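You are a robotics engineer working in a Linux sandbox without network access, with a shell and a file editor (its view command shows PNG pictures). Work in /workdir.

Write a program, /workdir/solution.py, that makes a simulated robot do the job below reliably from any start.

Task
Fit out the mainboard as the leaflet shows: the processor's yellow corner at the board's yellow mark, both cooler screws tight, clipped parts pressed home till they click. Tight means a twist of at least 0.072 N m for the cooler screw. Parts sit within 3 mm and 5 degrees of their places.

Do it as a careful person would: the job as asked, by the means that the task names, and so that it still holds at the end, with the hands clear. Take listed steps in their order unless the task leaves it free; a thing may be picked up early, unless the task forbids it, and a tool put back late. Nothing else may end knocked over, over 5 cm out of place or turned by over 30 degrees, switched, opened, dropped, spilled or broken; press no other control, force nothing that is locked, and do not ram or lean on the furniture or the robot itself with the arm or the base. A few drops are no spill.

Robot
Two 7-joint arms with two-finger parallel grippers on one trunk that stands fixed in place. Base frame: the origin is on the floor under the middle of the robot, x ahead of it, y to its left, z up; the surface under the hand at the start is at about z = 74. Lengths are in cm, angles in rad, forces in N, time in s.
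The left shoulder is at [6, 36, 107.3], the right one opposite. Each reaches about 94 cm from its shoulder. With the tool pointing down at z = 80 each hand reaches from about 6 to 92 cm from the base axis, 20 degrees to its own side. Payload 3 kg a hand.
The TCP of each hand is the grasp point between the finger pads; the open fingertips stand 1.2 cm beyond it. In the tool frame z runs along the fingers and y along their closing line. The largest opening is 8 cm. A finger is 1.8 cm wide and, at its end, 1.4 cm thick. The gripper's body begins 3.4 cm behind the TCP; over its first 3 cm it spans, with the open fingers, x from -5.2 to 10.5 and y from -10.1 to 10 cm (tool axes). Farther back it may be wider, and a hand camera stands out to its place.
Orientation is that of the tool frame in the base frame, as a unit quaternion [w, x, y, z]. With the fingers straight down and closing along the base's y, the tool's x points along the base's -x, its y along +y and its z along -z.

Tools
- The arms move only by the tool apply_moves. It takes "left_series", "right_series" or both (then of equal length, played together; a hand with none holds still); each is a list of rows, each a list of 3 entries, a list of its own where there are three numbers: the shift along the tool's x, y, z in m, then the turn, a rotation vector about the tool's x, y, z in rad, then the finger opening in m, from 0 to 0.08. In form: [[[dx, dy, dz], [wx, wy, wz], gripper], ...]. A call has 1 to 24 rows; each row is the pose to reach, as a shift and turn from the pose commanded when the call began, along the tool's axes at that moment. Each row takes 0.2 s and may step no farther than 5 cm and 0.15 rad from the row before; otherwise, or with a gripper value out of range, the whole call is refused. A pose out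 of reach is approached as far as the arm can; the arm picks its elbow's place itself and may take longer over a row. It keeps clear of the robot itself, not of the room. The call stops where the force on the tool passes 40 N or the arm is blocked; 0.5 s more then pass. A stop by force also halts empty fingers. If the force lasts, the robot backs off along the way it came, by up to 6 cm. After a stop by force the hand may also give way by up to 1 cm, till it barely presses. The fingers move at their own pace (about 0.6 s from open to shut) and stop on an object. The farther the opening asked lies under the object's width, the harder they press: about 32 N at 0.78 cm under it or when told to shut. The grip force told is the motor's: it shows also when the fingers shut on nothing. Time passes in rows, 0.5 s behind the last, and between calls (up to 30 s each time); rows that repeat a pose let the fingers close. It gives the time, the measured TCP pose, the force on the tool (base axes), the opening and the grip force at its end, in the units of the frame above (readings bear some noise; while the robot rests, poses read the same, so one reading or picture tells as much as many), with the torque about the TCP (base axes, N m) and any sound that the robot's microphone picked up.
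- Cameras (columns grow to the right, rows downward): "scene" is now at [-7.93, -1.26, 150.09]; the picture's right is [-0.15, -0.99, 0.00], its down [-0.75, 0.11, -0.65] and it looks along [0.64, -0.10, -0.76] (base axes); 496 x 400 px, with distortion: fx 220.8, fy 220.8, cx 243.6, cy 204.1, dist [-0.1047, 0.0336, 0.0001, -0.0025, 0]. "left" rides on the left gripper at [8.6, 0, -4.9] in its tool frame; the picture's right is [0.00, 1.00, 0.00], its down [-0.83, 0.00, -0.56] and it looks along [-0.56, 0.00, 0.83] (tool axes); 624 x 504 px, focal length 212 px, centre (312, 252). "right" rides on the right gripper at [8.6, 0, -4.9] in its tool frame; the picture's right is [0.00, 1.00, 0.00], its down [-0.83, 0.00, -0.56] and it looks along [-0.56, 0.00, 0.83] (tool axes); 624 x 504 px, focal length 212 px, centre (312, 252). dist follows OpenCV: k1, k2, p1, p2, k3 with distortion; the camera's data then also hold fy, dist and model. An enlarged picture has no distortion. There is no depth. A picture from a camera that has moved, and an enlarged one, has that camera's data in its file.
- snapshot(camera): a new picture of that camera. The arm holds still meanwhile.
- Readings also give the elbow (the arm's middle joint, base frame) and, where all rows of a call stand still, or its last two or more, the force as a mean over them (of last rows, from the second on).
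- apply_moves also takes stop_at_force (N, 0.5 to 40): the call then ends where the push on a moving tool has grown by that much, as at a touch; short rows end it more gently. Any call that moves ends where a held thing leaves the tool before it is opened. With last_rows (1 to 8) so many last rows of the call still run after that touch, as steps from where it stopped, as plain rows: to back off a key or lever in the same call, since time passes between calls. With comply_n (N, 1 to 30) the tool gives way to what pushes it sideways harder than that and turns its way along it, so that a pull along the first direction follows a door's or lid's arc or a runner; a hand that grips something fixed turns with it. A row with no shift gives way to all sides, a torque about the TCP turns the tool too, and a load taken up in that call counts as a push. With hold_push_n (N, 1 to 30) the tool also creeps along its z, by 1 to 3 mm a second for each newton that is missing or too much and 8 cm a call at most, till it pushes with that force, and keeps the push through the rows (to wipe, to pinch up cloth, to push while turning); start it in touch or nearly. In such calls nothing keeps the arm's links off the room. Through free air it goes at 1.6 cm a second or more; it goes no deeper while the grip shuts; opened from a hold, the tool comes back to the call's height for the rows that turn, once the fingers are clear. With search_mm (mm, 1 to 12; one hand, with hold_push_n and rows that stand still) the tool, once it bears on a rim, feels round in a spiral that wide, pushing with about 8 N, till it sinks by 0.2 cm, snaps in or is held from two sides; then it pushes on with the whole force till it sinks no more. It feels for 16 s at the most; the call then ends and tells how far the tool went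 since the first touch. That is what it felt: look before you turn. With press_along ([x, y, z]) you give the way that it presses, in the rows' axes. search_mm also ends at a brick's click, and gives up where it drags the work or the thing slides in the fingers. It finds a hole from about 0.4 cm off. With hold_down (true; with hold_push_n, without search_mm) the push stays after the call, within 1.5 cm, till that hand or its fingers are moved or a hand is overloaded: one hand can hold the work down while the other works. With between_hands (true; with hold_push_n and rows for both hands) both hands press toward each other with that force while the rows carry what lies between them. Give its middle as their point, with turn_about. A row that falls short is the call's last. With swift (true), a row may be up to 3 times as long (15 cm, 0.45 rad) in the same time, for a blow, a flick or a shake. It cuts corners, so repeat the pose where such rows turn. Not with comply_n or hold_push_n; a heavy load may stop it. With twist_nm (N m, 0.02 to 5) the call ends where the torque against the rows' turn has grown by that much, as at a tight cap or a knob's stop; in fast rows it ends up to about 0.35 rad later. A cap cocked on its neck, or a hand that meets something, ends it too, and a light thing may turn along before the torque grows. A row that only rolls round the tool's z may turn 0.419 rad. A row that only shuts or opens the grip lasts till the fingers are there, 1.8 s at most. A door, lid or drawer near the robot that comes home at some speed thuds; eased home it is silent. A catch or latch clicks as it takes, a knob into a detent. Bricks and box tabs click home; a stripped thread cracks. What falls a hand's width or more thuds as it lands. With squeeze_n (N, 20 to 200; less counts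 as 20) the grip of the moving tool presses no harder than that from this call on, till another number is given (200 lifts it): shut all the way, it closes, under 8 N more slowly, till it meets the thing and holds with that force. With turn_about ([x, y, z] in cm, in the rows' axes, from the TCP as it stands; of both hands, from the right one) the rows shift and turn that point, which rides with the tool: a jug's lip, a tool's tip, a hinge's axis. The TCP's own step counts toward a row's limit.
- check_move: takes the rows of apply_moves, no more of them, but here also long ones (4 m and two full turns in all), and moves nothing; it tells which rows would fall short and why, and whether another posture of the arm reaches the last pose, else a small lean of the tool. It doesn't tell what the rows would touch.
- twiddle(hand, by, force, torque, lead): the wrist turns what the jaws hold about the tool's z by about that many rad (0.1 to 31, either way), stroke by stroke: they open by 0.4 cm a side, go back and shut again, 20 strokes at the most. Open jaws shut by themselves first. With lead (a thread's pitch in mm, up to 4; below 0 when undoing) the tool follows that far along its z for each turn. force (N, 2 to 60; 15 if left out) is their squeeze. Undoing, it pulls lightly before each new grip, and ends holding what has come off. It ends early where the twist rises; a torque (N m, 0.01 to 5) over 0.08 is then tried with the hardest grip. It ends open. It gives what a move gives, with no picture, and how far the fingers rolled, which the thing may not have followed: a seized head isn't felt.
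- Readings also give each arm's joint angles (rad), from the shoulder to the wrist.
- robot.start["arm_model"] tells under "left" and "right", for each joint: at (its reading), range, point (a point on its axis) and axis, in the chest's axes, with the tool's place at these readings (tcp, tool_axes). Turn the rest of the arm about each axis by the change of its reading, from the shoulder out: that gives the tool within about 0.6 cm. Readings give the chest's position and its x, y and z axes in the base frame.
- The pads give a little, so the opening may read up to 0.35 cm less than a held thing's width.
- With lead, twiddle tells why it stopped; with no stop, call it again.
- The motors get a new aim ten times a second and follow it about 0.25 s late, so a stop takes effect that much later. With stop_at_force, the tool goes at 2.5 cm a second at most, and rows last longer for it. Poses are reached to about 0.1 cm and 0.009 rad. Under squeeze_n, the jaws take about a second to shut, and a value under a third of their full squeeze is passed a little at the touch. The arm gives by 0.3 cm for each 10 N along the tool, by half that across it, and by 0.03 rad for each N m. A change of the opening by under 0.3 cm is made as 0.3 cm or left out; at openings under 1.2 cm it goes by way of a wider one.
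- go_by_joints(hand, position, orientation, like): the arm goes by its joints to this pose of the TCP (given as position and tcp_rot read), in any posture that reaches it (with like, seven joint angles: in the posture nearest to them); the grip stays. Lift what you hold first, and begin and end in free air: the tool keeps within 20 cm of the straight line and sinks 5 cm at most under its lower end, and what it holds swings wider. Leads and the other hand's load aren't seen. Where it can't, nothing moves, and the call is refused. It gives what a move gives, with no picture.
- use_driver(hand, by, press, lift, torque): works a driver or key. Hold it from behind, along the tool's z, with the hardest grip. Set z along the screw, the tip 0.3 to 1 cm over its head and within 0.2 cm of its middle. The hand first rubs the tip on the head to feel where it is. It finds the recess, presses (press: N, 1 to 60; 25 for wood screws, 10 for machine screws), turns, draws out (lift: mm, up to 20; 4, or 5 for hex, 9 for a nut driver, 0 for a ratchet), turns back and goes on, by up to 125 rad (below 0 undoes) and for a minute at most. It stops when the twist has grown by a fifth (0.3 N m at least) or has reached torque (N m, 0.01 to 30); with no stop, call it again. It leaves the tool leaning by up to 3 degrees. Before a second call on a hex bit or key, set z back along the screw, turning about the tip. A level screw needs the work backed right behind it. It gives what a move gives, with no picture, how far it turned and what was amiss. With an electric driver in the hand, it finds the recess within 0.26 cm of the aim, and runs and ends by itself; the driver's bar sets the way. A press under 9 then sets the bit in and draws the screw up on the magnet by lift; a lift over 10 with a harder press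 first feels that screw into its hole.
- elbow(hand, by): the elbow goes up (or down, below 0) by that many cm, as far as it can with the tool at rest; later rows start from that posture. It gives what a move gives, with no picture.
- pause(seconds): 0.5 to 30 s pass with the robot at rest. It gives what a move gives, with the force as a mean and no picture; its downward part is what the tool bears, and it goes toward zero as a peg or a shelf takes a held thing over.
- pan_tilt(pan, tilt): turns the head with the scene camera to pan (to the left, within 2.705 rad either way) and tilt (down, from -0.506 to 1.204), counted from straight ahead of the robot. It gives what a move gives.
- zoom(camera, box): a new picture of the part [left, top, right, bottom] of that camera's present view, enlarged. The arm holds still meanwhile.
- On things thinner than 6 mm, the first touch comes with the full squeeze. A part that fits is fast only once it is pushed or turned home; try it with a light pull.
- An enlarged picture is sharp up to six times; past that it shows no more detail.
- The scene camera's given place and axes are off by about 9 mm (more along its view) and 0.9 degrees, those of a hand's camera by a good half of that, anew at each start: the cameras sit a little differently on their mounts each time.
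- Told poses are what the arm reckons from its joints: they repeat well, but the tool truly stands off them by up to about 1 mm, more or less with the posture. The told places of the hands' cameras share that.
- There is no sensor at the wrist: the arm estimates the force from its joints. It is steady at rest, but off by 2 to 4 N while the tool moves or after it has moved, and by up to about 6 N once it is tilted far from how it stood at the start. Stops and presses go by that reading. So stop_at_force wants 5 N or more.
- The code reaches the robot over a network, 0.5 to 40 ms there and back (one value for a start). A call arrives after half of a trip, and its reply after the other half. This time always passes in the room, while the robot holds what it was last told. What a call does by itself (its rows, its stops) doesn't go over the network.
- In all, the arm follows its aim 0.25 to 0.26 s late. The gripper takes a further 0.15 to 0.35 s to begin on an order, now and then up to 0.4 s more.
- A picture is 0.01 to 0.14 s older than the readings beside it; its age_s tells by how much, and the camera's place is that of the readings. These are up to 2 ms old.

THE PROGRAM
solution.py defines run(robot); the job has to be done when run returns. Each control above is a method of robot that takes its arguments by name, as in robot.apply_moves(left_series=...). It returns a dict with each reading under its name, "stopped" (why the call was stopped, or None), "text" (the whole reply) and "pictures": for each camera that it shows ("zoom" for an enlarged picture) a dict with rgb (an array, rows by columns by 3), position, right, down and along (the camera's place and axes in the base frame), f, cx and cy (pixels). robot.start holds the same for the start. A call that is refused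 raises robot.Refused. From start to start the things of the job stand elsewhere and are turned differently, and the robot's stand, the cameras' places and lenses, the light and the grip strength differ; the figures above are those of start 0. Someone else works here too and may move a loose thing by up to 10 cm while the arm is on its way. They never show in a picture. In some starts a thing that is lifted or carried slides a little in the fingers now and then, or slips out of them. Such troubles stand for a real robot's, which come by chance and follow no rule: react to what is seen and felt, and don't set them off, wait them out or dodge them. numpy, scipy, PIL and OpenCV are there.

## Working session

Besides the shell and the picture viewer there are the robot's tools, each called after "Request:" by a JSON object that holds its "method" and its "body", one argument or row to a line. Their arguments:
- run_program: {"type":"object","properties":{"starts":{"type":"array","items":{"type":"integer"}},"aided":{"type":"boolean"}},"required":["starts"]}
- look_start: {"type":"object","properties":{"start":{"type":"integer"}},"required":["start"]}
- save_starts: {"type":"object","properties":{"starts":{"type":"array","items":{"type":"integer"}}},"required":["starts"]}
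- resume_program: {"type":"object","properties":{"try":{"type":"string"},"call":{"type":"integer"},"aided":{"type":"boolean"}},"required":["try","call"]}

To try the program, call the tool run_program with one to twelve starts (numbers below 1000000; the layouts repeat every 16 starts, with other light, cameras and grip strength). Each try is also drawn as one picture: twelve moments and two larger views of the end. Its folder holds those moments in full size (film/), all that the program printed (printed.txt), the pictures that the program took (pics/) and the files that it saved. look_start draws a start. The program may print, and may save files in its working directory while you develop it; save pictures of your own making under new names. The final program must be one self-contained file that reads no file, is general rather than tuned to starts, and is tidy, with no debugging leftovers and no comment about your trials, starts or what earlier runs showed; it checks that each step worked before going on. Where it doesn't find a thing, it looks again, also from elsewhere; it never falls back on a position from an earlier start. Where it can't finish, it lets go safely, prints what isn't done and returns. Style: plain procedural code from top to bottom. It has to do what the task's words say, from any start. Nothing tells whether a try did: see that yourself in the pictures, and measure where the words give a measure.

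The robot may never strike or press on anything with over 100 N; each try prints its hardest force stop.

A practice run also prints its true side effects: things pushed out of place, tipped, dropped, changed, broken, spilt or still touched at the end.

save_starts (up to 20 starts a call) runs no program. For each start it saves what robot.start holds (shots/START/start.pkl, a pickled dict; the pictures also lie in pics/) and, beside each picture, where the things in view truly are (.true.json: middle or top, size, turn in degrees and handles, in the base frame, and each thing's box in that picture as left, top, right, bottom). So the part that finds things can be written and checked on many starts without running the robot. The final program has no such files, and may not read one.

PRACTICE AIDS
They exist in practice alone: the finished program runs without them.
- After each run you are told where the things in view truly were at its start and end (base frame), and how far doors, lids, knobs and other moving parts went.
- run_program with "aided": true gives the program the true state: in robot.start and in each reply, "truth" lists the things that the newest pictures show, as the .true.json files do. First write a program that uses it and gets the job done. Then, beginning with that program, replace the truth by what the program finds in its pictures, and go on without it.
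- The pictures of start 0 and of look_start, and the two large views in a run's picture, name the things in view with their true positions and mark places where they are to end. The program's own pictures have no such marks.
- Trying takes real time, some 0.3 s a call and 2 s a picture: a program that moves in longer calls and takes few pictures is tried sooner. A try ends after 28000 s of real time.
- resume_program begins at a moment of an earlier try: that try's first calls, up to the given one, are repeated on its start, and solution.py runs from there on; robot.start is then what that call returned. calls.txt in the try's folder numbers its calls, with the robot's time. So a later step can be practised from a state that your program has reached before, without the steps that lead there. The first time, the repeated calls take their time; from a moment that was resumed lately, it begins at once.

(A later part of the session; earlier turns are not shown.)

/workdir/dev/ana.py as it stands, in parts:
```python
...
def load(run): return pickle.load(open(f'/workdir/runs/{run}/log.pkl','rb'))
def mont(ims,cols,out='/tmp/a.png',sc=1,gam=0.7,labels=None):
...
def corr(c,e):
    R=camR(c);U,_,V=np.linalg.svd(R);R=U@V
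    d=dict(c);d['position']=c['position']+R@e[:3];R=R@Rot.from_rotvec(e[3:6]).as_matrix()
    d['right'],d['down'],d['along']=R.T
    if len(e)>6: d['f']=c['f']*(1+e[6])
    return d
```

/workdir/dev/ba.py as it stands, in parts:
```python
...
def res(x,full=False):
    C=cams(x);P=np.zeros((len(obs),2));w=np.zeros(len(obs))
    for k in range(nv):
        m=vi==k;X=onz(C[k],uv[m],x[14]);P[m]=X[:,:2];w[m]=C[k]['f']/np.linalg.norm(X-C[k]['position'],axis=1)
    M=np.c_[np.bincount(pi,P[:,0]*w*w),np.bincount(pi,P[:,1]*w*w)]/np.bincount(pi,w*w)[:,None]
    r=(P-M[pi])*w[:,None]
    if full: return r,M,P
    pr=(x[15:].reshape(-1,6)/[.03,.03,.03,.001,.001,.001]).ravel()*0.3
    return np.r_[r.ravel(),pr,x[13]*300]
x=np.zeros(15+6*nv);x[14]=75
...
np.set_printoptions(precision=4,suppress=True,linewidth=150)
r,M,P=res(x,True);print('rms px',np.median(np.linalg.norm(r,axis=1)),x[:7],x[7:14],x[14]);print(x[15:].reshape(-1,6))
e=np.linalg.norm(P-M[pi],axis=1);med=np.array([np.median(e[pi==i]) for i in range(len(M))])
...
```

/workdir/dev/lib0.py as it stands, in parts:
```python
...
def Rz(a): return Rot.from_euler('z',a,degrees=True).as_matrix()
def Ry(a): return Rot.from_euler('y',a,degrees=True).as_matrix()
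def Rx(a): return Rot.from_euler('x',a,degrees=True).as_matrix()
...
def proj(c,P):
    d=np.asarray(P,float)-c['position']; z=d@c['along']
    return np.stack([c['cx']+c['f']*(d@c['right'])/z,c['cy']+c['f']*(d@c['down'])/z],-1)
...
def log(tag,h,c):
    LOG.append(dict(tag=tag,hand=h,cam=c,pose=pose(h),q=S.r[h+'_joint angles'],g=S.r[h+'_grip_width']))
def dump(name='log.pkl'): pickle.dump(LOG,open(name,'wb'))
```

Request:
{"method": "run_program", "body": {
  "starts": [5,10],
  "aided": true
}}

```text
start 5: the program ran to its end; ended at 32 s after 26 calls; force stops 0; side effects: none; picture: runs/009_start5/film.png
truly, at the start (base frame, cm): bare mainboard middle [55.7, -10.1, 76.1], turned 4.0 degrees; processor middle [44.9, 7.0, 75.7], turned -81.0 degrees; socket frame middle [45.0, 21.2, 74.4], turned -138.0 degrees; processor cooler middle [73.7, 11.1, 75.8], turned -107.0 degrees; tall regulator heat sink middle [54.3, 20.3, 75.1], turned -86.0 degrees; low regulator heat sink middle [76.9, -4.8, 74.7], turned 18.0 degrees; chipset heat sink middle [56.4, 39.6, 74.6], turned -96.0 degrees; drive heat sink middle [72.6, 33.7, 74.5], turned 76.0 degrees; cooler screw middle [53.9, 6.5, 75.5], turned -71.0 degrees; cooler screw middle [56.3, 16.2, 74.4], turned 82.0 degrees; cooler fan middle [56.7, 30.2, 74.7], turned -37.0 degrees; memory stick middle [47.8, -34.6, 76.3], turned 165.0 degrees; memory stick middle [52.1, -35.7, 76.3], turned 165.0 degrees; video card middle [61.1, -42.9, 77.0], turned 76.0 degrees; network card middle [57.7, -37.7, 77.6], turned -105.0 degrees; cross screwdriver middle [80.4, -42.6, 84.1], turned -85.0 degrees
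truly, at the end (base frame, cm): bare mainboard middle [55.7, -10.1, 76.1], turned 4.0 degrees; processor middle [44.9, 7.0, 75.7], turned -81.0 degrees; socket frame middle [45.0, 21.2, 74.4], turned -138.0 degrees; processor cooler middle [73.7, 11.1, 75.8], turned -107.0 degrees; tall regulator heat sink middle [54.3, 20.3, 75.1], turned -86.0 degrees; low regulator heat sink middle [76.9, -4.8, 74.7], turned 18.0 degrees; chipset heat sink middle [56.4, 39.6, 74.6], turned -96.0 degrees; drive heat sink middle [72.6, 33.7, 74.5], turned 76.0 degrees; cooler screw middle [53.9, 6.5, 75.5], turned -71.0 degrees; cooler screw middle [56.3, 16.2, 74.4], turned 82.0 degrees; cooler fan middle [56.7, 30.2, 74.7], turned -37.0 degrees; memory stick middle [47.8, -34.6, 76.3], turned 165.0 degrees; memory stick middle [52.1, -35.7, 76.3], turned 165.0 degrees; video card middle [61.1, -42.9, 77.0], turned 76.0 degrees; network card middle [57.7, -37.7, 77.6], turned -105.0 degrees; screw block middle [55.6, 7.1, 74.7], turned 19.0 degrees
 7 at its end (1 is at the shoulder); short by 28.3 cm and 1.658 rad; no clear posture reaches the last pose from here)', 'left hand would fall short': 'row 1 (row 1: joint 7 at its end (1 is at the shoulder); short by 28.3 cm and 1.658 rad; no clear posture reaches the last pose from here)', 'truth': [{'name': 'bare mainboard', 'centre': [55.7, -10.1, 76.1], 'size': [25.2, 22.2, 4.2], 'yaw': 4.0, 'tilt': 0, 'foot_top_z': [74.0, 78.2]}, {'name': 'processor', 'centre': [44.9, 7.0, 75.7], 'size': [3.8, 3.8, 0.5], 'yaw': -81.0, 'tilt': 0, 'foot_top_z': [75.5, 75.9]}, {'name': 'socket frame', 'centre': [45.0, 21.2, 74.4], 'size': [5.8, 5.8, 0.7], 'yaw': -138.0, 'tilt': 0, 'foot_top_z': [74.0, 74.7]}, {'name': 'processor cooler', 'centre': [73.7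, 11.1, 75.8], 'size': [10.8, 5.8, 3.6], 'yaw': -107.0, 'tilt': 0, 'foot_top_z': [74.0, 77.6]}, {'name': 'tall regulator heat sink', 'centre': [54.3, 20.3, 75.1], 'size': [2.2, 6.4, 2.2], 'yaw': -86.0, 'tilt': 0, 'foot_top_z': [74.0, 76.2]}, {'name': 'low regulator heat sink', 'centre': [76.9, -4.8, 74.7], 'size': [6.6, 1.6, 1.5], 'yaw': 18.0, 'tilt': 0, 'foot_top_z': [74.0, 75.5]}, {'name': 'chipset heat sink', 'centre': [56.4, 39.6, 74.6], 'size': [4.4, 3.6, 1.2], 'yaw': -96.0, 'tilt': 0, 'foot_top_z': [74.0, 75.2]}, {'name': 'drive heat sink', 'centre': [72.6, 33.7, 74.5], 'size': [7.8, 2.2, 1.0], 'yaw': 76.0, 'tilt': 0, 'foot_top_z': [74.0, 75.0]}, {'name': 'cooler screw', 'centre': [53.9, 6.5, 75.5], 'size': [0.9, 0.9, 1.4], 'yaw': -71.0, 'tilt': 0, 'foot_top_z': [74.8, 76.2]}, {'name': 'cooler screw', 'centre': [56.3, 16.2, 74.4], 'size': [0.9, 0.9, 1.4], 'yaw': 82.0, 'tilt': 75, 'foot_top_z': [73.7, 75.0]}, {'name': 'cooler fan', 'centre': [56.7, 30.2, 74.7], 'size': [6.0, 6.0, 1.5], 'yaw': -37.0, 'tilt': 0, 'foot_top_z': [74.0, 75.5]}, {'name': 'memory stick', 'centre': [47.8, -34.6, 76.3], 'size': [0.7, 13.3, 3.5], 'yaw': 165.0, 'tilt': 0, 'foot_top_z': [74.6, 78.1]}, {'name': 'memory stick', 'centre': [52.1, -35.7, 76.3], 'size': [0.7, 13.3, 3.5], 'yaw': 165.0, 'tilt': 0, 'foot_top_z': [74.6, 78.1]}, {'name': 'video card', 'centre': [61.1, -42.9, 77.0], 'size': [15.2, 2.1, 6.8], 'yaw': 76.0, 'tilt': 53, 'foot_top_z': [74.1, 79.9]}, {'name': 'network card', 'centre': [57.7, -37.7, 77.6], 'size': [7.2, 1.4, 6.0], 'yaw': -105.0, 'tilt': 1, 'foot_top_z': [74.6, 80.6]}, {'name': 'screw block', 'centre': [55.6, 7.1, 74.7], 'size': [8.0, 3.6, 1.4], 'yaw': 19.0, 'tilt': 0, 'foot_top_z': [74.0, 75.4]}], 'pictures': {}}

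start 10: the program ran to its end; ended at 14 s after 9 calls; force stops 0; side effects: none; picture: runs/009_start10/film.png
truly, at the start (base frame, cm): bare mainboard middle [52.6, -13.8, 76.1], turned 6.0 degrees; processor middle [41.2, 6.2, 75.7], turned -101.0 degrees; socket frame middle [42.5, 20.2, 74.4], turned -64.0 degrees; processor cooler middle [67.3, 18.9, 75.8], turned 0.0 degrees; tall regulator heat sink middle [56.9, 37.3, 75.1], turned -135.0 degrees; low regulator heat sink middle [31.4, 5.2, 74.7], turned 120.0 degrees; chipset heat sink middle [69.9, 30.1, 74.6], turned -73.0 degrees; drive heat sink middle [65.2, 4.6, 74.5], turned -104.0 degrees; cooler screw middle [52.4, 11.2, 74.4], turned 122.0 degrees; cooler screw middle [70.4, -0.4, 74.4], turned 39.0 degrees; cooler fan middle [53.0, 27.0, 74.7], turned -135.0 degrees; memory stick middle [34.6, -42.4, 76.3], turned -177.0 degrees; memory stick middle [39.0, -42.2, 76.3], turned -177.0 degrees; video card middle [50.8, -48.0, 77.4], turned -179.0 degrees; network card middle [45.0, -42.2, 77.6], turned -87.0 degrees; cross screwdriver middle [73.6, -50.0, 84.1], turned -101.0 degrees
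truly, at the end (base frame, cm): bare mainboard middle [52.6, -13.8, 76.1], turned 6.0 degrees; processor middle [41.2, 6.2, 75.7], turned -101.0 degrees; socket frame middle [42.5, 20.2, 74.4], turned -64.0 degrees; processor cooler middle [67.3, 18.9, 75.8], turned 0.0 degrees; tall regulator heat sink middle [56.9, 37.3, 75.1], turned -135.0 degrees; low regulator heat sink middle [31.4, 5.2, 74.7], turned 120.0 degrees; chipset heat sink middle [69.9, 30.1, 74.6], turned -73.0 degrees; drive heat sink middle [65.2, 4.6, 74.5], turned -104.0 degrees; cooler screw middle [52.4, 11.2, 74.4], turned 122.0 degrees; cooler screw middle [70.4, -0.4, 74.4], turned 39.0 degrees; cooler fan middle [53.0, 27.0, 74.7], turned -135.0 degrees; memory stick middle [34.6, -42.4, 76.3], turned -177.0 degrees; memory stick middle [39.0, -42.2, 76.3], turned -177.0 degrees; video card middle [50.8, -48.0, 77.4], turned -179.0 degrees; network card middle [45.0, -42.2, 77.6], turned -87.0 degrees; card holder middle [45.1, -42.8, 75.4], turned -87.0 degrees
```

```bash
cd /workdir; head -c 900 runs/009_start5/printed.txt; python3 - <<'E'
exec(open('/workdir/dev/ana.py').read())
L=load('009_start5');K=load('009_start10')
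mont([l['cam']['rgb'] for l in L[:4]+K[:4]],4,sc=0.64,gam=0.6)
mont([l['cam']['rgb'] for l in L[4:10:2]+L[5:10:2]],3,sc=0.8,gam=0.6,out='/tmp/b.png')
E
```

```text
dict_keys(['stopped', 'text', 'left hand would fall short', 'truth', 'pictures']) {'stopped': None, 'text': 'left hand would fall short: row 1 (row 1: joint 7 at its end (1 is at the shoulder); short by 14.0 cm and 1.466 rad; another posture of the arm reaches the last pose)', 'left hand would fall short': 'row 1 (row 1: joint 7 at its end (1 is at the shoulder); short by 14.0 cm and 1.466 rad; another posture of the arm reaches the last pose)', 'truth': [{'name': 'bare mainboard', 'centre': [55.7, -10.1, 76.1], 'size': [25.2, 22.2, 4.2], 'yaw': 4.0, 'tilt': 0, 'foot_top_z': [74.0, 78.2]}, {'name': 'processor', 'centre': [44.9, 7.0, 75.7], 'size': [3.8, 3.8, 0.5], 'yaw': -81.0, 'tilt': 0, 'foot_top_z': [75.5, 75.9]}, {'name': 'socket frame', 'centre': [45.0, 21.2, 74.4], 'size': [5.8, 5.8, 0.7], 'yaw': -138.0, 'tilt': 0, 'foot_top_z': [74.0, 74.7]}, {'name': 'processor cooler', 'centre':
```

View /tmp/a.png

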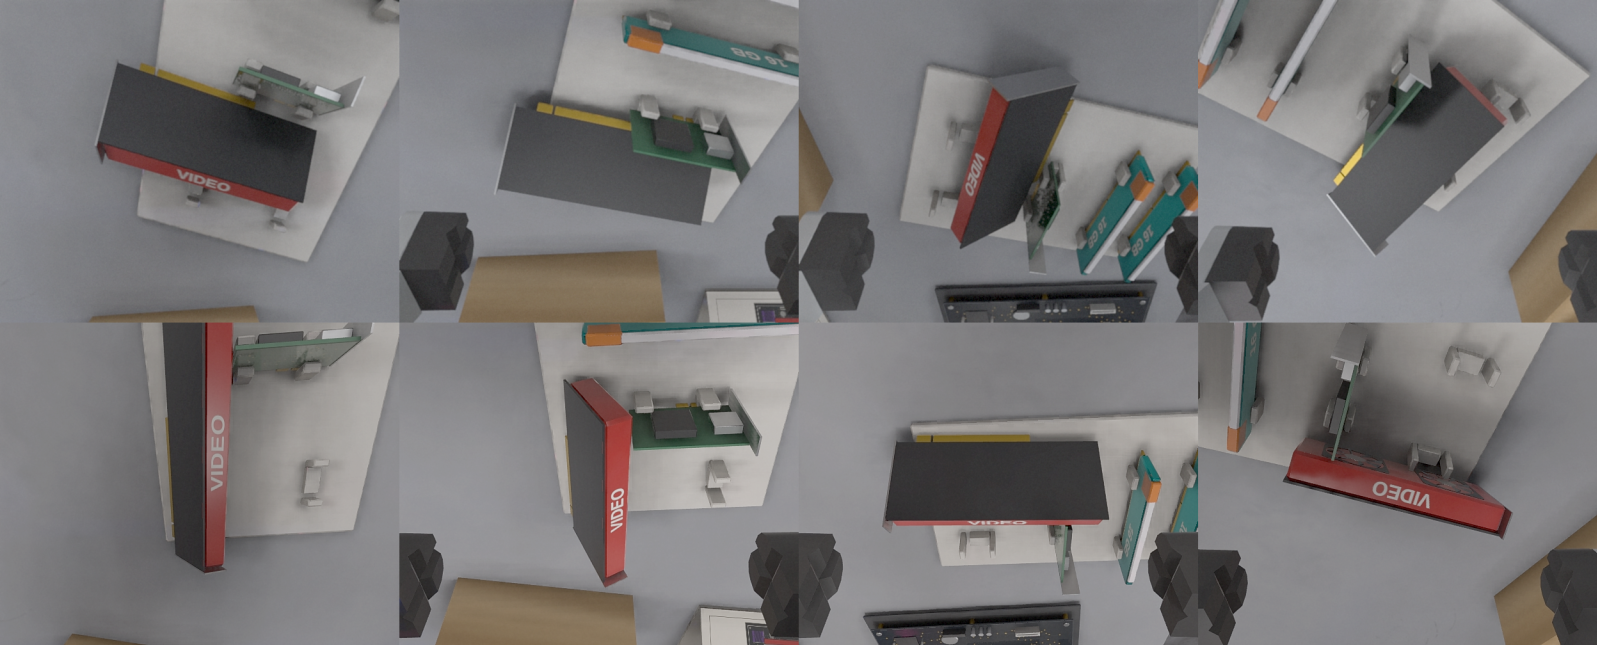

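View /tmp/b.png

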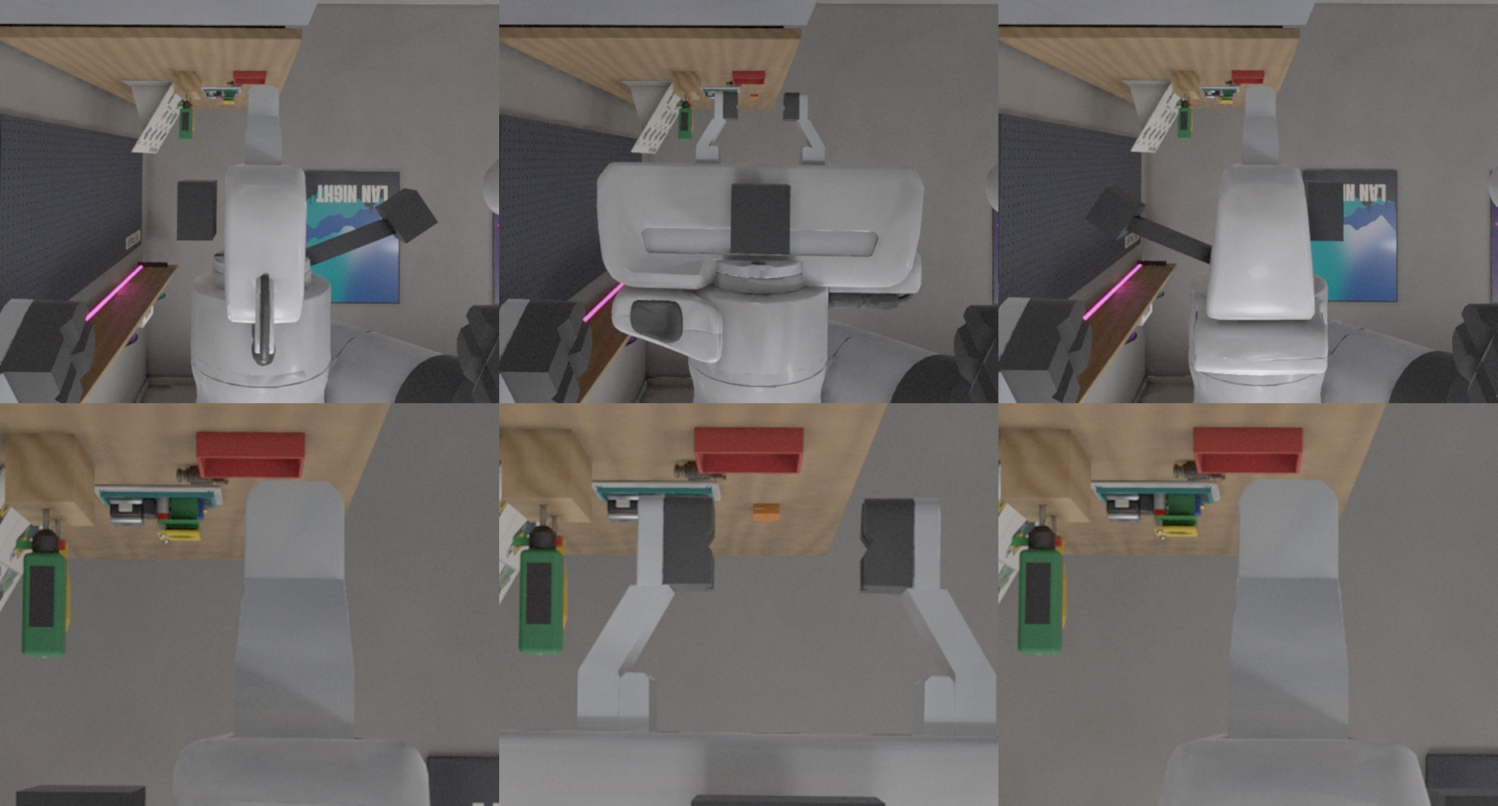

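```bash
cd /workdir/dev
sed -e 's/return np.r_\[r.ravel(),pr,x\[13\]\*300\]/return np.r_[r.ravel(),pr,x[13]*3000,x[6]*3000,(x[14]-75.5)*1000]/' -e 's/print(x\[15:\].reshape(-1,6))//' ba.py > ba3.py; python3 ba3.py | tail -4
cat >> ana.py <<'E'
def R2(a): a=np.radians(a);return np.array([[np.cos(a),-np.sin(a)],[np.sin(a),np.cos(a)]])
def ortho(c,c0,yaw,z,x0,x1,y0,y1,ppc):
    xs=np.arange(x0,x1,1/ppc)+.5/ppc;ys=np.arange(y1,y0,-1/ppc)-.5/ppc
    X,Y=np.meshgrid(xs,ys);P=np.stack([X,Y],-1)@R2(yaw).T+c0[:2]
    uv=proj(c,np.dstack([P,np.full(X.shape,z)])).astype(np.float32)-.5
    return cv2.remap(c['rgb'],uv[...,0],uv[...,1],cv2.INTER_CUBIC)
def grid(im,x0,x1,y0,y1,ppc,st=1):
    im=np.ascontiguousarray(im)
    for x in np.arange(np.ceil(x0/st)*st,x1,st):
        for y in np.arange(np.ceil(y0/st)*st,y1,st):
            cv2.circle(im,(int((x-x0)*ppc),int((y1-y)*ppc)),1,(0,255,255),-1)
        cv2.putText(im,'%g'%x,(int((x-x0)*ppc)-6,12),0,.4,(0,255,255))
    for y in np.arange(np.ceil(y0/st)*st,y1,st): cv2.putText(im,'%g'%y,(0,int((y1-y)*ppc)+4),0,.4,(0,255,255))
    return im
E
python3 - <<'E'
exec(open('/workdir/dev/ana.py').read())
b=pickle.load(open('ba0.pkl','rb'));C=b['cams']
c0=np.array([58.55,-14.29])
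a=(-13,13,-11.5,11.5,50)
acc=0;W=0
ims=[];ws=[]
for c in C[:20]:
    im=ortho(c,c0,173,75.5,*a).astype(float)
    xs=np.arange(a[0],a[1],1/50)+.01;ys=np.arange(a[3],a[2],-1/50)-.01
    X,Y=np.meshgrid(xs,ys);P=np.stack([X,Y],-1)@R2(173).T+c0
    d=np.linalg.norm(P-c['position'][:2],axis=-1)/(c['position'][2]-75.5)
    d[im.min(-1)<=0]=9;d=cv2.dilate(d,np.ones((5,5)))
    ims.append(im);ws.append(d)
k=np.argmin(ws,0);im=np.take_along_axis(np.array(ims),k[None,...,None],0)[0]
mont([grid((255*(im/255)**.6).astype(np.uint8),*a)],1,gam=1)
E
```

```text
5 216 216 | 0 170 203 | 10 177 195 | 15 163 187 | 1 57 67 | 2 73 78 | 3 51 60 | 4 62 66 | 6 56 63 | 7 86 88 | 8 52 60 | 9 76 85 | 11 48 49 | 12 68 70 | 13 49 55 | 14 72 79 | 16 51 53 | 17 72 74 | 18 54 63 | 19 71 81 | 20 195 203 | 21 176 221 | 22 170 199 | 
 199 2191
rms px 0.058984426950432566 [-0.0713  0.2317 -0.3051  0.0053  0.0031  0.002  -0.    ] [-0.1198 -0.1836  0.726  -0.0001  0.0011  0.0045 -0.    ] 75.49999998692164
[0.001  0.0013 0.0015 0.0016 0.0017 0.0017 0.0019 0.002  0.0021 0.0022 0.0024 0.0026 0.0027 0.0028 0.0032 0.0037 0.0042 0.0057 0.0084 0.0155]
```

View /tmp/a.png

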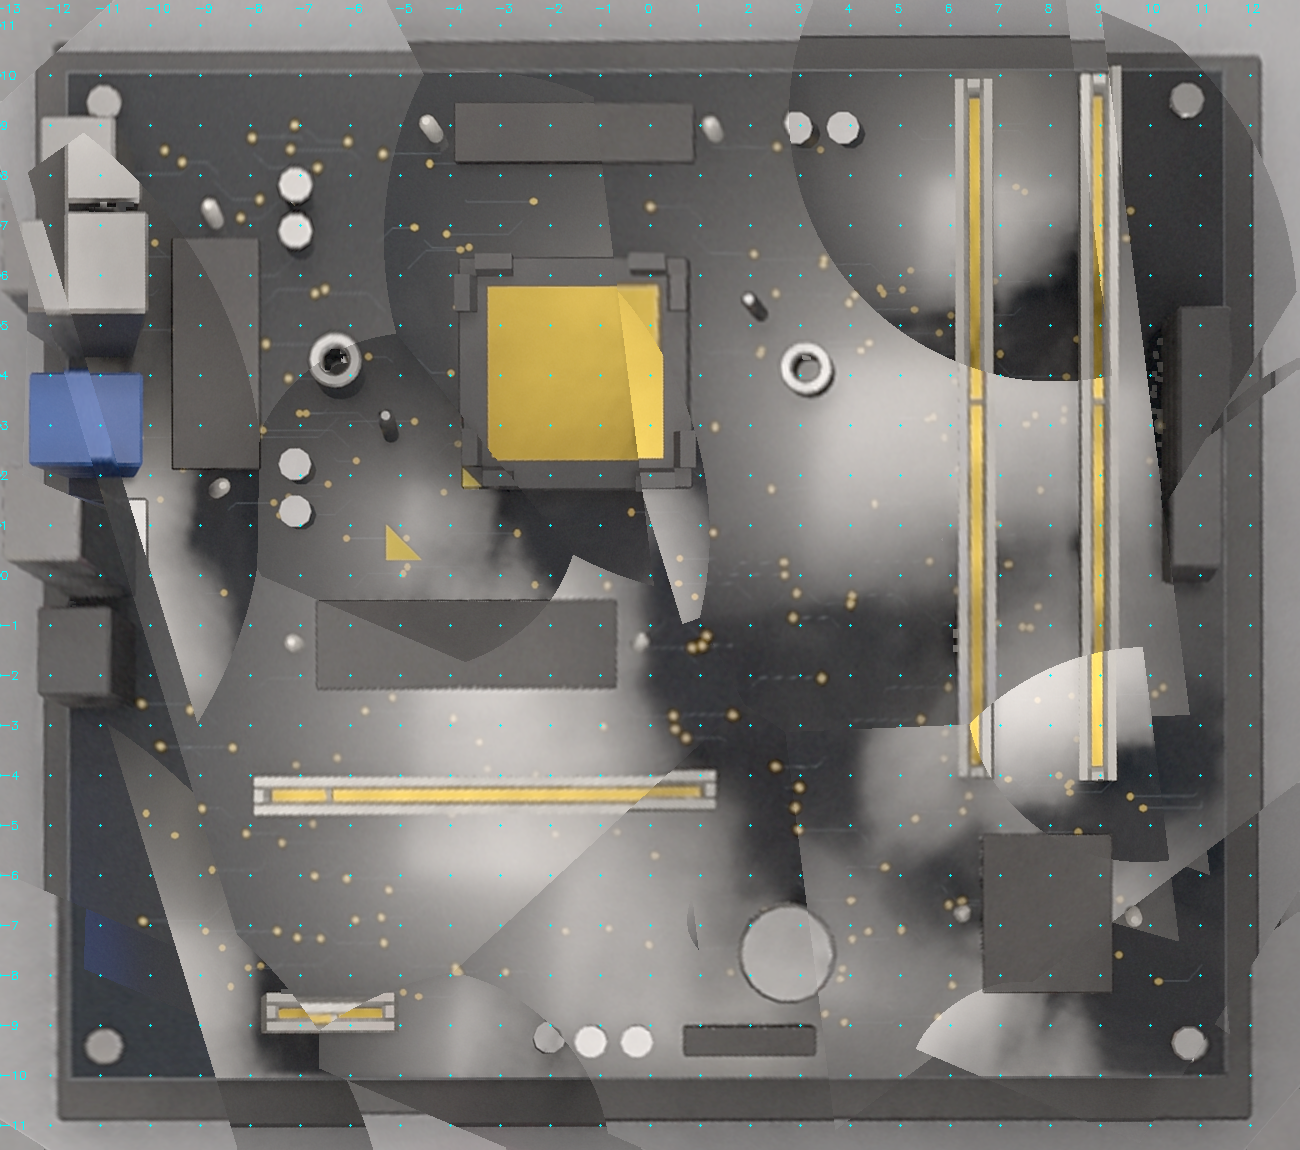

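```bash
cd /workdir/dev; cat > meas.py <<'E'
exec(open('/workdir/dev/ana.py').read())
np.set_printoptions(precision=3,suppress=True,linewidth=170)
def bx(cx,cy,lx,ly,z0,z1,trim=0): return [cx-lx/2,cy-ly/2,z0,cx+lx/2,cy+ly/2,z1,trim]
def samples(model,counts=None,step=0.15):
    B,Cc=model;P=[];T=[];N1=[];N2=[];cn=[];I=np.eye(3);k=0
    for b in B:
        lo=np.array(b[:3]);hi=np.array(b[3:6]);tr=b[6] if len(b)>6 else 0
        for a in range(3):
            if tr and a==2: continue
            i,j=(a+1)%3,(a+2)%3;L=hi[a]-lo[a]-2*tr
            n=counts[k] if counts else int(L/step);k+=1;cn.append(n)
            if n==0: continue
            for si in (-1,1):
                for sj in (-1,1):
                    p=np.zeros((n,3));p[:,a]=lo[a]+tr+L*(np.arange(n)+.5)/n;p[:,i]=hi[i] if si>0 else lo[i];p[:,j]=hi[j] if sj>0 else lo[j]
                    P.append(p);T.append(np.tile(I[a],(n,1)));N1.append(np.tile(si*I[i],(n,1)));N2.append(np.tile(sj*I[j],(n,1)))
    for x,y,z,r in Cc:
        t=np.arange(24)*np.pi/12;d=np.c_[np.cos(t),np.sin(t),0*t]
        P.append([x,y,z]+r*d);T.append(np.cross([0,0,1],d));N1.append(np.tile(I[2],(24,1)));N2.append(np.tile(I[2],(24,1)))
    return [np.vstack(a) for a in (P,T,N1,N2)],cn
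def inside(P,B):
    B=np.array([b[:6] for b in B]);return ((P[:,None]>B[:,:3])&(P[:,None]<B[:,3:])).all(-1).any(1)
def hidden(P,e,B):
    B=np.array([b[:6] for b in B]);d=(e-P)[:,None];d=np.where(abs(d)<1e-9,1e-9,d)
    a=(B[:,:3]-P[:,None])/d;b=(B[:,3:]-P[:,None])/d
    t0=np.minimum(a,b).max(-1);t1=np.maximum(a,b).min(-1);return ((t0<t1)&(t1>0)&(t0<1)).any(1)
def edge(im,uv,n,r):
    s=np.arange(-r-1,r+1.01,.5,dtype=np.float32);t=n[:,::-1]*[1,-1];pr=0
    for o in (-1.5,0,1.5):
        q=(uv[:,None]+o*t[:,None]+s[None,:,None]*n[:,None]-.5).astype(np.float32);pr=pr+cv2.remap(im,q[...,0],q[...,1],cv2.INTER_LINEAR,borderMode=cv2.BORDER_REPLICATE)
    g=np.linalg.norm(pr[:,2:]-pr[:,:-2],axis=-1)/3;s=s[1:-1]
    pk=(g[:,1:-1]>=g[:,:-2])&(g[:,1:-1]>g[:,2:]);sc=np.sqrt(g[:,1:-1])*pk*np.exp(-.5*(s[1:-1]/(.6*r))**2)
    k=sc.argmax(1)+1;i=np.arange(len(k));a,b,c=g[i,k-1],g[i,k],g[i,k+1]
    return s[k]+.25*(a-c)/np.minimum(a-2*b+c,-1e-6),b*pk[i,k-1]
def place(p):
    return Rz(p['yaw'])@Ry(p.get('ry',0))@Rx(p.get('rx',0)),np.array([p['X'],p['Y'],p['Z']])
def fit(fn,p,free,cams,rs=(12,8,5,4,3,2.5),step=0.15,viewsd=0.03,show=None,gmin=2.5):
    p=dict(p);_,cn=samples(fn(p),step=step);ims=[cv2.GaussianBlur(c['rgb'].astype(np.float32),(0,0),.8) for c in cams]
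    x=np.r_[[p[k] for k in free],np.zeros(3*len(cams))];nf=len(free)
    def world(x):
        q=dict(p);q.update(zip(free,x));m=fn(q);Sm,_=samples(m,cn);R,t=place(q);return Sm,R,t,m,q
    for r in rs:
        (P,T,N1,N2),R,t,m,q=world(x);O=[];e=.01
        conv=~(inside(P+e*(N1-N2+.01*N1),m[0])|inside(P+e*(N2-N1+.01*N2),m[0])|inside(P+e*(N1+N2),m[0]))|((N1==N2).all(1))
        for k,c in enumerate(cams):
            o=x[nf+3*k:nf+3*k+3];eye=R.T@(c['position']-t-o)
            ok=conv&~hidden(P+e*(N1+N2),eye,m[0]);W=P@R.T+t+o;uv=proj(c,W)
            tt=proj(c,W+.01*T@R.T)-uv;tt/=np.linalg.norm(tt,axis=1,keepdims=True);n=tt[:,::-1]*[1,-1]
            ok&=(uv>4).all(1)&(uv<[620,500]).all(1)&(W[:,2]>73.97);i=np.nonzero(ok)[0]
            if len(i)==0: O.append((i,uv[i],n[i],np.zeros(0)));continue
            d,g=edge(ims[k],uv[i],n[i],r);gd=g>gmin;i=i[gd];O.append((i,uv[i]+d[gd,None]*n[i],n[i],np.minimum(g[gd]/10,1)))
        x0=x.copy()
        def res(x):
            (P,_,_,_),R,t,_,_=world(x);W=P@R.T+t
            return np.concatenate([((proj(c,W[i]+x[nf+3*k:nf+3*k+3])-u)*n).sum(1)*w for k,(c,(i,u,n,w)) in enumerate(zip(cams,O))])
        r0=res(x);J=np.array([(res(x+1e-3*d)-r0)/1e-3 for d in np.eye(len(x))]).T;dx=np.zeros(len(x))
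        pw=np.r_[np.full(nf,20.),np.full(3*len(cams),25/viewsd**2)];tg=np.r_[np.zeros(nf),-x[nf:]]
        for it in range(10):
            w=1/(1+((r0+J@dx)/(r/5))**2);dx=np.linalg.solve(J.T@(J*w[:,None])+np.diag(pw),-J.T@(w*r0)+pw*tg)
        x=x+dx
    (P,_,_,_),R,t,m,q=world(x);print({k:round(float(q[k]),3) for k in free},'med',np.median(abs(res(x))).round(2),'off',abs(x[nf:]).max().round(3))
    if show is not None:
        for k,c in enumerate(cams):
            im=cv2.resize(c['rgb'],None,fx=1,fy=1)
            for u in proj(c,P[O[k][0]]@R.T+t+x[nf+3*k:nf+3*k+3]): cv2.circle(im,(int(u[0]),int(u[1])),1,(255,0,255),-1)
            show.append(im)
    return q
b0=pickle.load(open('/workdir/dev/ba0.pkl','rb'));L7=load('007_start0')
def cal(l): return corr(l['cam'],b0['x'][:6] if l['hand']=='left' else b0['x'][7:13])
def views(tag): return [cal(l) for l in L7 if l['tag']==tag]
E
cat > mboard.py <<'E'
exec(open('/workdir/dev/meas.py').read())
C=b0['cams'][:20]
base=dict(X=58.55,Y=-14.29,Z=75.5,yaw=173)
PCB=[-11.5,-10,-.16,11.5,10,0]
q=fit(lambda p:([bx(0,0,p['lx'],p['ly'],-.16,0),bx(0,0,p['tx'],p['ty'],-1.5,p['tz'])],[]),dict(base,lx=23,ly=20,tx=25.2,ty=22.2,tz=-.9),['X','Y','yaw','lx','ly','tx','ty','tz'],C,viewsd=.001,step=.3,gmin=1.5)
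base.update({k:q[k] for k in ('X','Y','yaw')})
def rect(name,cx,cy,lx,ly,z,**kw):
    print(name,end=' ');return fit(lambda p:([bx(p['cx'],p['cy'],p['lx'],p['ly'],kw.get('z0',0),p['z'])],[]),dict(base,cx=cx,cy=cy,lx=lx,ly=ly,z=z),['cx','cy','lx','ly','z'],C,viewsd=.001,gmin=1.5,rs=kw.get('rs',(8,6,4,3,2.5,2)))
def circ(name,cx,cy,z,r):
    print(name,end=' ');return fit(lambda p:([[0,0,-9,1,1,-8]],[(p['cx'],p['cy'],p['z'],p['r'])]),dict(base,cx=cx,cy=cy,z=z,r=r),['cx','cy','z','r'],C,viewsd=.001,rs=(12,8,6,4,3,2.5))
rect('tall',-8.7,4.4,1.7,4.6,.2);rect('low',-1.5,8.8,4.8,1.2,.2);rect('drive',-3.7,-1.35,6,1.8,.2);rect('chip',7.9,-6.75,2.6,3.2,.2)
rect('gold',-1.5,4,3.4,3.4,.3,z0=.29);rect('socket',-1.5,4,4.6,4.6,.3)
rect('d1',6.5,2.9,.7,13.7,.5);rect('d2',8.95,2.9,.7,13.7,.5);rect('p16',-3.3,-4.35,9.1,.72,.6);rect('p1',-6.4,-8.7,2.5,.72,.6)
circ('s1',-6.1,4,.9,.48);circ('s2',3.1,4,.9,.48)
pickle.dump(base,open('base.pkl','wb'))
E
time python3 mboard.py
```

```text
{'X': 58.621, 'Y': -14.311, 'yaw': 173.126, 'lx': 23.084, 'ly': 20.085, 'tx': 25.197, 'ty': 22.198, 'tz': -1.112} med 0.15 off 0.0
tall {'cx': -8.598, 'cy': 4.402, 'lx': 1.748, 'ly': 4.55, 'z': 0.136} med 0.32 off 0.0
low {'cx': -1.428, 'cy': 8.848, 'lx': 4.751, 'ly': 1.15, 'z': 0.052} med 0.42 off 0.0
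drive {'cx': -3.6, 'cy': -1.401, 'lx': 5.946, 'ly': 1.763, 'z': 0.135} med 0.29 off 0.0
chip {'cx': 8.004, 'cy': -6.795, 'lx': 2.549, 'ly': 3.145, 'z': 0.134} med 0.32 off 0.0
gold {'cx': -1.398, 'cy': 4.002, 'lx': 3.411, 'ly': 3.411, 'z': 0.298} med 0.1 off 0.0
socket {'cx': -1.399, 'cy': 3.999, 'lx': 4.512, 'ly': 4.523, 'z': 0.292} med 0.41 off 0.0
d1 {'cx': 6.518, 'cy': 2.799, 'lx': 0.55, 'ly': 13.853, 'z': 0.695} med 0.16 off 0.0
d2 {'cx': 9.003, 'cy': 2.801, 'lx': 0.718, 'ly': 13.853, 'z': 0.696} med 0.17 off 0.0
p16 {'cx': -3.198, 'cy': -4.398, 'lx': 9.055, 'ly': 0.72, 'z': 0.698} med 0.11 off 0.0
p1 {'cx': -6.345, 'cy': -8.8, 'lx': 2.754, 'ly': 0.718, 'z': 0.704} med 0.15 off 0.0
s1 {'cx': -6.092, 'cy': 4.004, 'z': 0.96, 'r': 0.496} med 0.23 off 0.0
s2 {'cx': 3.189, 'cy': 3.996, 'z': 0.958, 'r': 0.384} med 0.64 off 0.0
real	0m4.921s
user	0m8.812s
sys	0m0.435s
```

```bash
cd /workdir/dev; python3 - <<'E'
exec(open('/workdir/dev/meas.py').read())
ims=[]
for tag,c0,yaw,z,h in (('cooler',[77.3,13.7],142,76.9,6),('cooler',[77.3,13.7],142,74.3,6),('tall',[58.9,24.4],93,76.2,4),('low',[58.6,15.9],134,75.5,4),('chip',[50,34.4],-69,75.2,3),('drive',[65.2,15.9],-102,75,4.5),('cpu',[49,10],-98,75.9,3),('fan',[73,31.4],85,75.5,4)):
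    a=(-h,h,-h,h,200/h)
    ims.append(grid(ortho(views(tag)[0],np.array(c0),yaw,z,*a),*a))
mont(ims,4,gam=.8)
E
```

```text
(no output)
```

View /tmp/a.png

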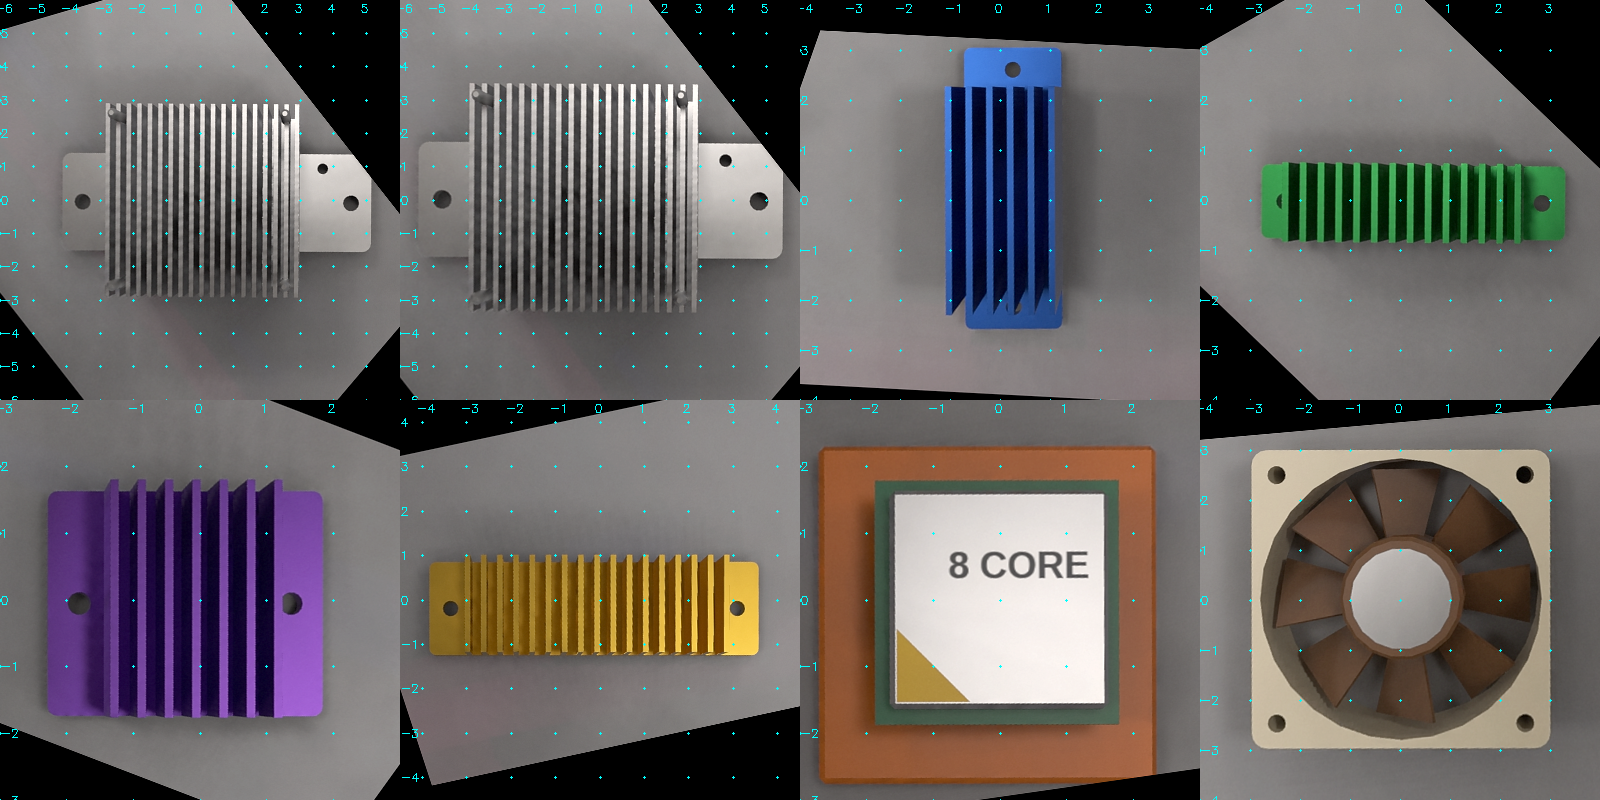

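```bash
cd /workdir/dev; cat > mparts.py <<'E'
exec(open('/workdir/dev/meas.py').read())
show=[]
def sinkx(p):
    B=[bx(0,0,p['lx'],p['ly'],0,p['t'],.2)]+[bx(x,0,p['ft'],p['fl'],p['t']-.01,p['h']) for x in np.linspace(-1,1,p['n'])*(p['fs']-p['ft'])/2]
    return B,[(s*p['hx'],s*p['hy'],p['t'],p['r']) for s in (-1,1)]
def go(tag,fn,p,free,rs=(10,8,5,4,3,2.5),**kw):
    print(tag,end=' ');s=[]
    p=fit(fn,p,['X','Y','yaw'],views(tag),rs=(8,6,4),viewsd=.02)
    q=fit(fn,p,['X','Y','yaw']+free,views(tag),show=s,rs=rs,viewsd=.02,**kw);show.append(s[1]);return q
f=['Z','lx','ly','t','ft','fl','h','fs','r']
go('tall',sinkx,dict(X=58.9,Y=24.4,Z=74,yaw=93,lx=2.2,ly=6.4,t=.25,ft=.14,fl=4.6,h=2.2,fs=2.2,n=6,hx=0,hy=2.7,r=.18),f+['hy'])
go('low',sinkx,dict(X=58.6,Y=15.9,Z=74,yaw=134,lx=6.6,ly=1.6,t=.25,ft=.14,fl=1.6,h=1.5,fs=4.8,n=14,hx=2.8,hy=0,r=.18),f+['hx'])
go('chip',sinkx,dict(X=50,Y=34.4,Z=74,yaw=-69,lx=4.4,ly=3.6,t=.25,ft=.14,fl=3.6,h=1.2,fs=2.6,n=7,hx=1.7,hy=0,r=.18),f+['hx'])
go('drive',sinkx,dict(X=65.15,Y=15.95,Z=74,yaw=-102,lx=7.8,ly=2.2,t=.25,ft=.14,fl=2.2,h=1,fs=6,n=17,hx=3.4,hy=0,r=.18),f+['hx'])
def cooler(p):
    B=[bx(0,0,p['lx'],p['ly'],p['e0'],p['t'],.4),bx(0,0,p['fs'],p['fl'],p['b0'],p['b1'])]+[bx(x,0,p['ft'],p['fl'],p['b1']-.01,p['h']) for x in np.linspace(-1,1,p['n'])*(p['fs']-p['ft'])/2]
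    return B,[(s*p['hx'],0,p['t'],p['r']) for s in (-1,1)]+[(s*p['gx'],s*p['gy'],p['t'],p['gr']) for s in (-1,1)]
go('cooler',cooler,dict(X=77.3,Y=13.7,Z=74,yaw=142,lx=10.8,ly=3.5,e0=0.2,t=.5,b0=.3,b1=.7,ft=.13,fl=5.8,h=2.9,fs=5.8,n=19,hx=4.7,r=.27,gx=3.8,gy=1.2,gr=.18),['lx','ly','e0','t','b0','b1','ft','fl','h','fs','r','hx','gx','gy','gr'],rs=(8,6,4,3,2.5,2))
go('frame',lambda p:([bx(0,s*(p['o']+p['i'])/4,p['o'],(p['o']-p['i'])/2,0,p['h']) for s in(-1,1)]+[bx(s*(p['o']+p['i'])/4,0,(p['o']-p['i'])/2,p['o']-.001,0,p['h']) for s in(-1,1)],[]),dict(X=48.8,Y=25.1,Z=74,yaw=145,o=5.8,i=4.7,h=.7),['Z','o','i','h'])
go('fan',lambda p:([bx(0,0,p['o'],p['o'],0,p['h'],.3)],[(a*p['hx'],b*p['hx'],p['h'],p['r']) for a in(-1,1) for b in (-1,1)]+[(0,0,p['h'],p['R'])]),dict(X=73,Y=31.4,Z=74,yaw=85,o=6,h=1.5,hx=2.5,r=.18,R=2.8),['Z','o','h','hx','r','R'])
go('cpu',lambda p:([bx(0,0,p['o'],p['o'],0,p['t']),bx(0,0,p['i'],p['i'],p['t']-.01,p['h']),bx(0,0,p['ro'],p['ro'],-1.5,p['rt'],.1)],[]),dict(X=49,Y=10,Z=75.5,yaw=-98,o=3.75,t=.15,i=3.2,h=.45,ro=5.6,rt=-1.1),['Z','o','t','i','h','ro','rt'])
mont(show,4,sc=.64,gam=.8)
E
time python3 mparts.py
```

```text
tall {'X': 58.919, 'Y': 24.394, 'yaw': 93.197} med 0.39 off 0.043
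{'X': 58.934, 'Y': 24.377, 'yaw': 93.226, 'Z': 73.893, 'lx': 2.208, 'ly': 6.411, 't': 0.308, 'ft': 0.127, 'fl': 4.601, 'h': 2.208, 'fs': 2.206, 'r': 0.178, 'hy': 2.701} med 0.15 off 0.009
low {'X': 58.585, 'Y': 15.945, 'yaw': 133.498} med 0.49 off 0.036
{'X': 58.622, 'Y': 15.949, 'yaw': 133.594, 'Z': 73.899, 'lx': 6.602, 'ly': 1.602, 't': 0.312, 'ft': 0.128, 'fl': 1.593, 'h': 1.53, 'fs': 4.807, 'r': 0.181, 'hx': 2.798} med 0.18 off 0.024
chip {'X': 50.003, 'Y': 34.447, 'yaw': -69.067} med 0.54 off 0.019
{'X': 50.011, 'Y': 34.454, 'yaw': -69.071, 'Z': 73.896, 'lx': 4.407, 'ly': 3.6, 't': 0.297, 'ft': 0.124, 'fl': 3.584, 'h': 1.301, 'fs': 2.584, 'r': 0.18, 'hx': 1.699} med 0.23 off 0.003
drive {'X': 65.137, 'Y': 15.954, 'yaw': -101.988} med 0.51 off 0.03
{'X': 65.133, 'Y': 15.952, 'yaw': -101.992, 'Z': 73.976, 'lx': 7.772, 'ly': 2.193, 't': 0.286, 'ft': 0.125, 'fl': 2.181, 'h': 0.981, 'fs': 5.98, 'r': 0.178, 'hx': 3.386} med 0.13 off 0.019
cooler {'X': 77.286, 'Y': 13.73, 'yaw': 141.642} med 0.17 off 0.049
{'X': 77.28, 'Y': 13.75, 'yaw': 141.661, 'lx': 10.825, 'ly': 3.418, 'e0': 0.179, 't': 0.483, 'b0': 0.515, 'b1': 0.829, 'ft': 0.134, 'fl': 5.796, 'h': 2.879, 'fs': 5.82, 'r': 0.271, 'hx': 4.7, 'gx': 3.7, 'gy': 1.203, 'gr': 0.181} med 0.16 off 0.021
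frame {'X': 48.753, 'Y': 25.175, 'yaw': 144.625} med 1.02 off 0.023
{'X': 48.776, 'Y': 25.145, 'yaw': 144.688, 'Z': 73.892, 'o': 5.776, 'i': 4.729, 'h': 0.706} med 0.15 off 0.013
fan {'X': 72.962, 'Y': 31.413, 'yaw': 85.095} med 0.69 off 0.041
{'X': 73.008, 'Y': 31.396, 'yaw': 85.093, 'Z': 73.873, 'o': 6.024, 'h': 1.503, 'hx': 2.506, 'r': 0.177, 'R': 2.826} med 0.07 off 0.004
cpu {'X': 48.998, 'Y': 10.01, 'yaw': -97.908} med 1.11 off 0.033
{'X': 49.038, 'Y': 10.022, 'yaw': -97.857, 'Z': 75.519, 'o': 3.754, 't': 0.004, 'i': 3.148, 'h': 0.315, 'ro': 5.606, 'rt': -1.237} med 0.18 off 0.025
real	0m4.356s
user	0m5.561s
sys	0m0.152s
```

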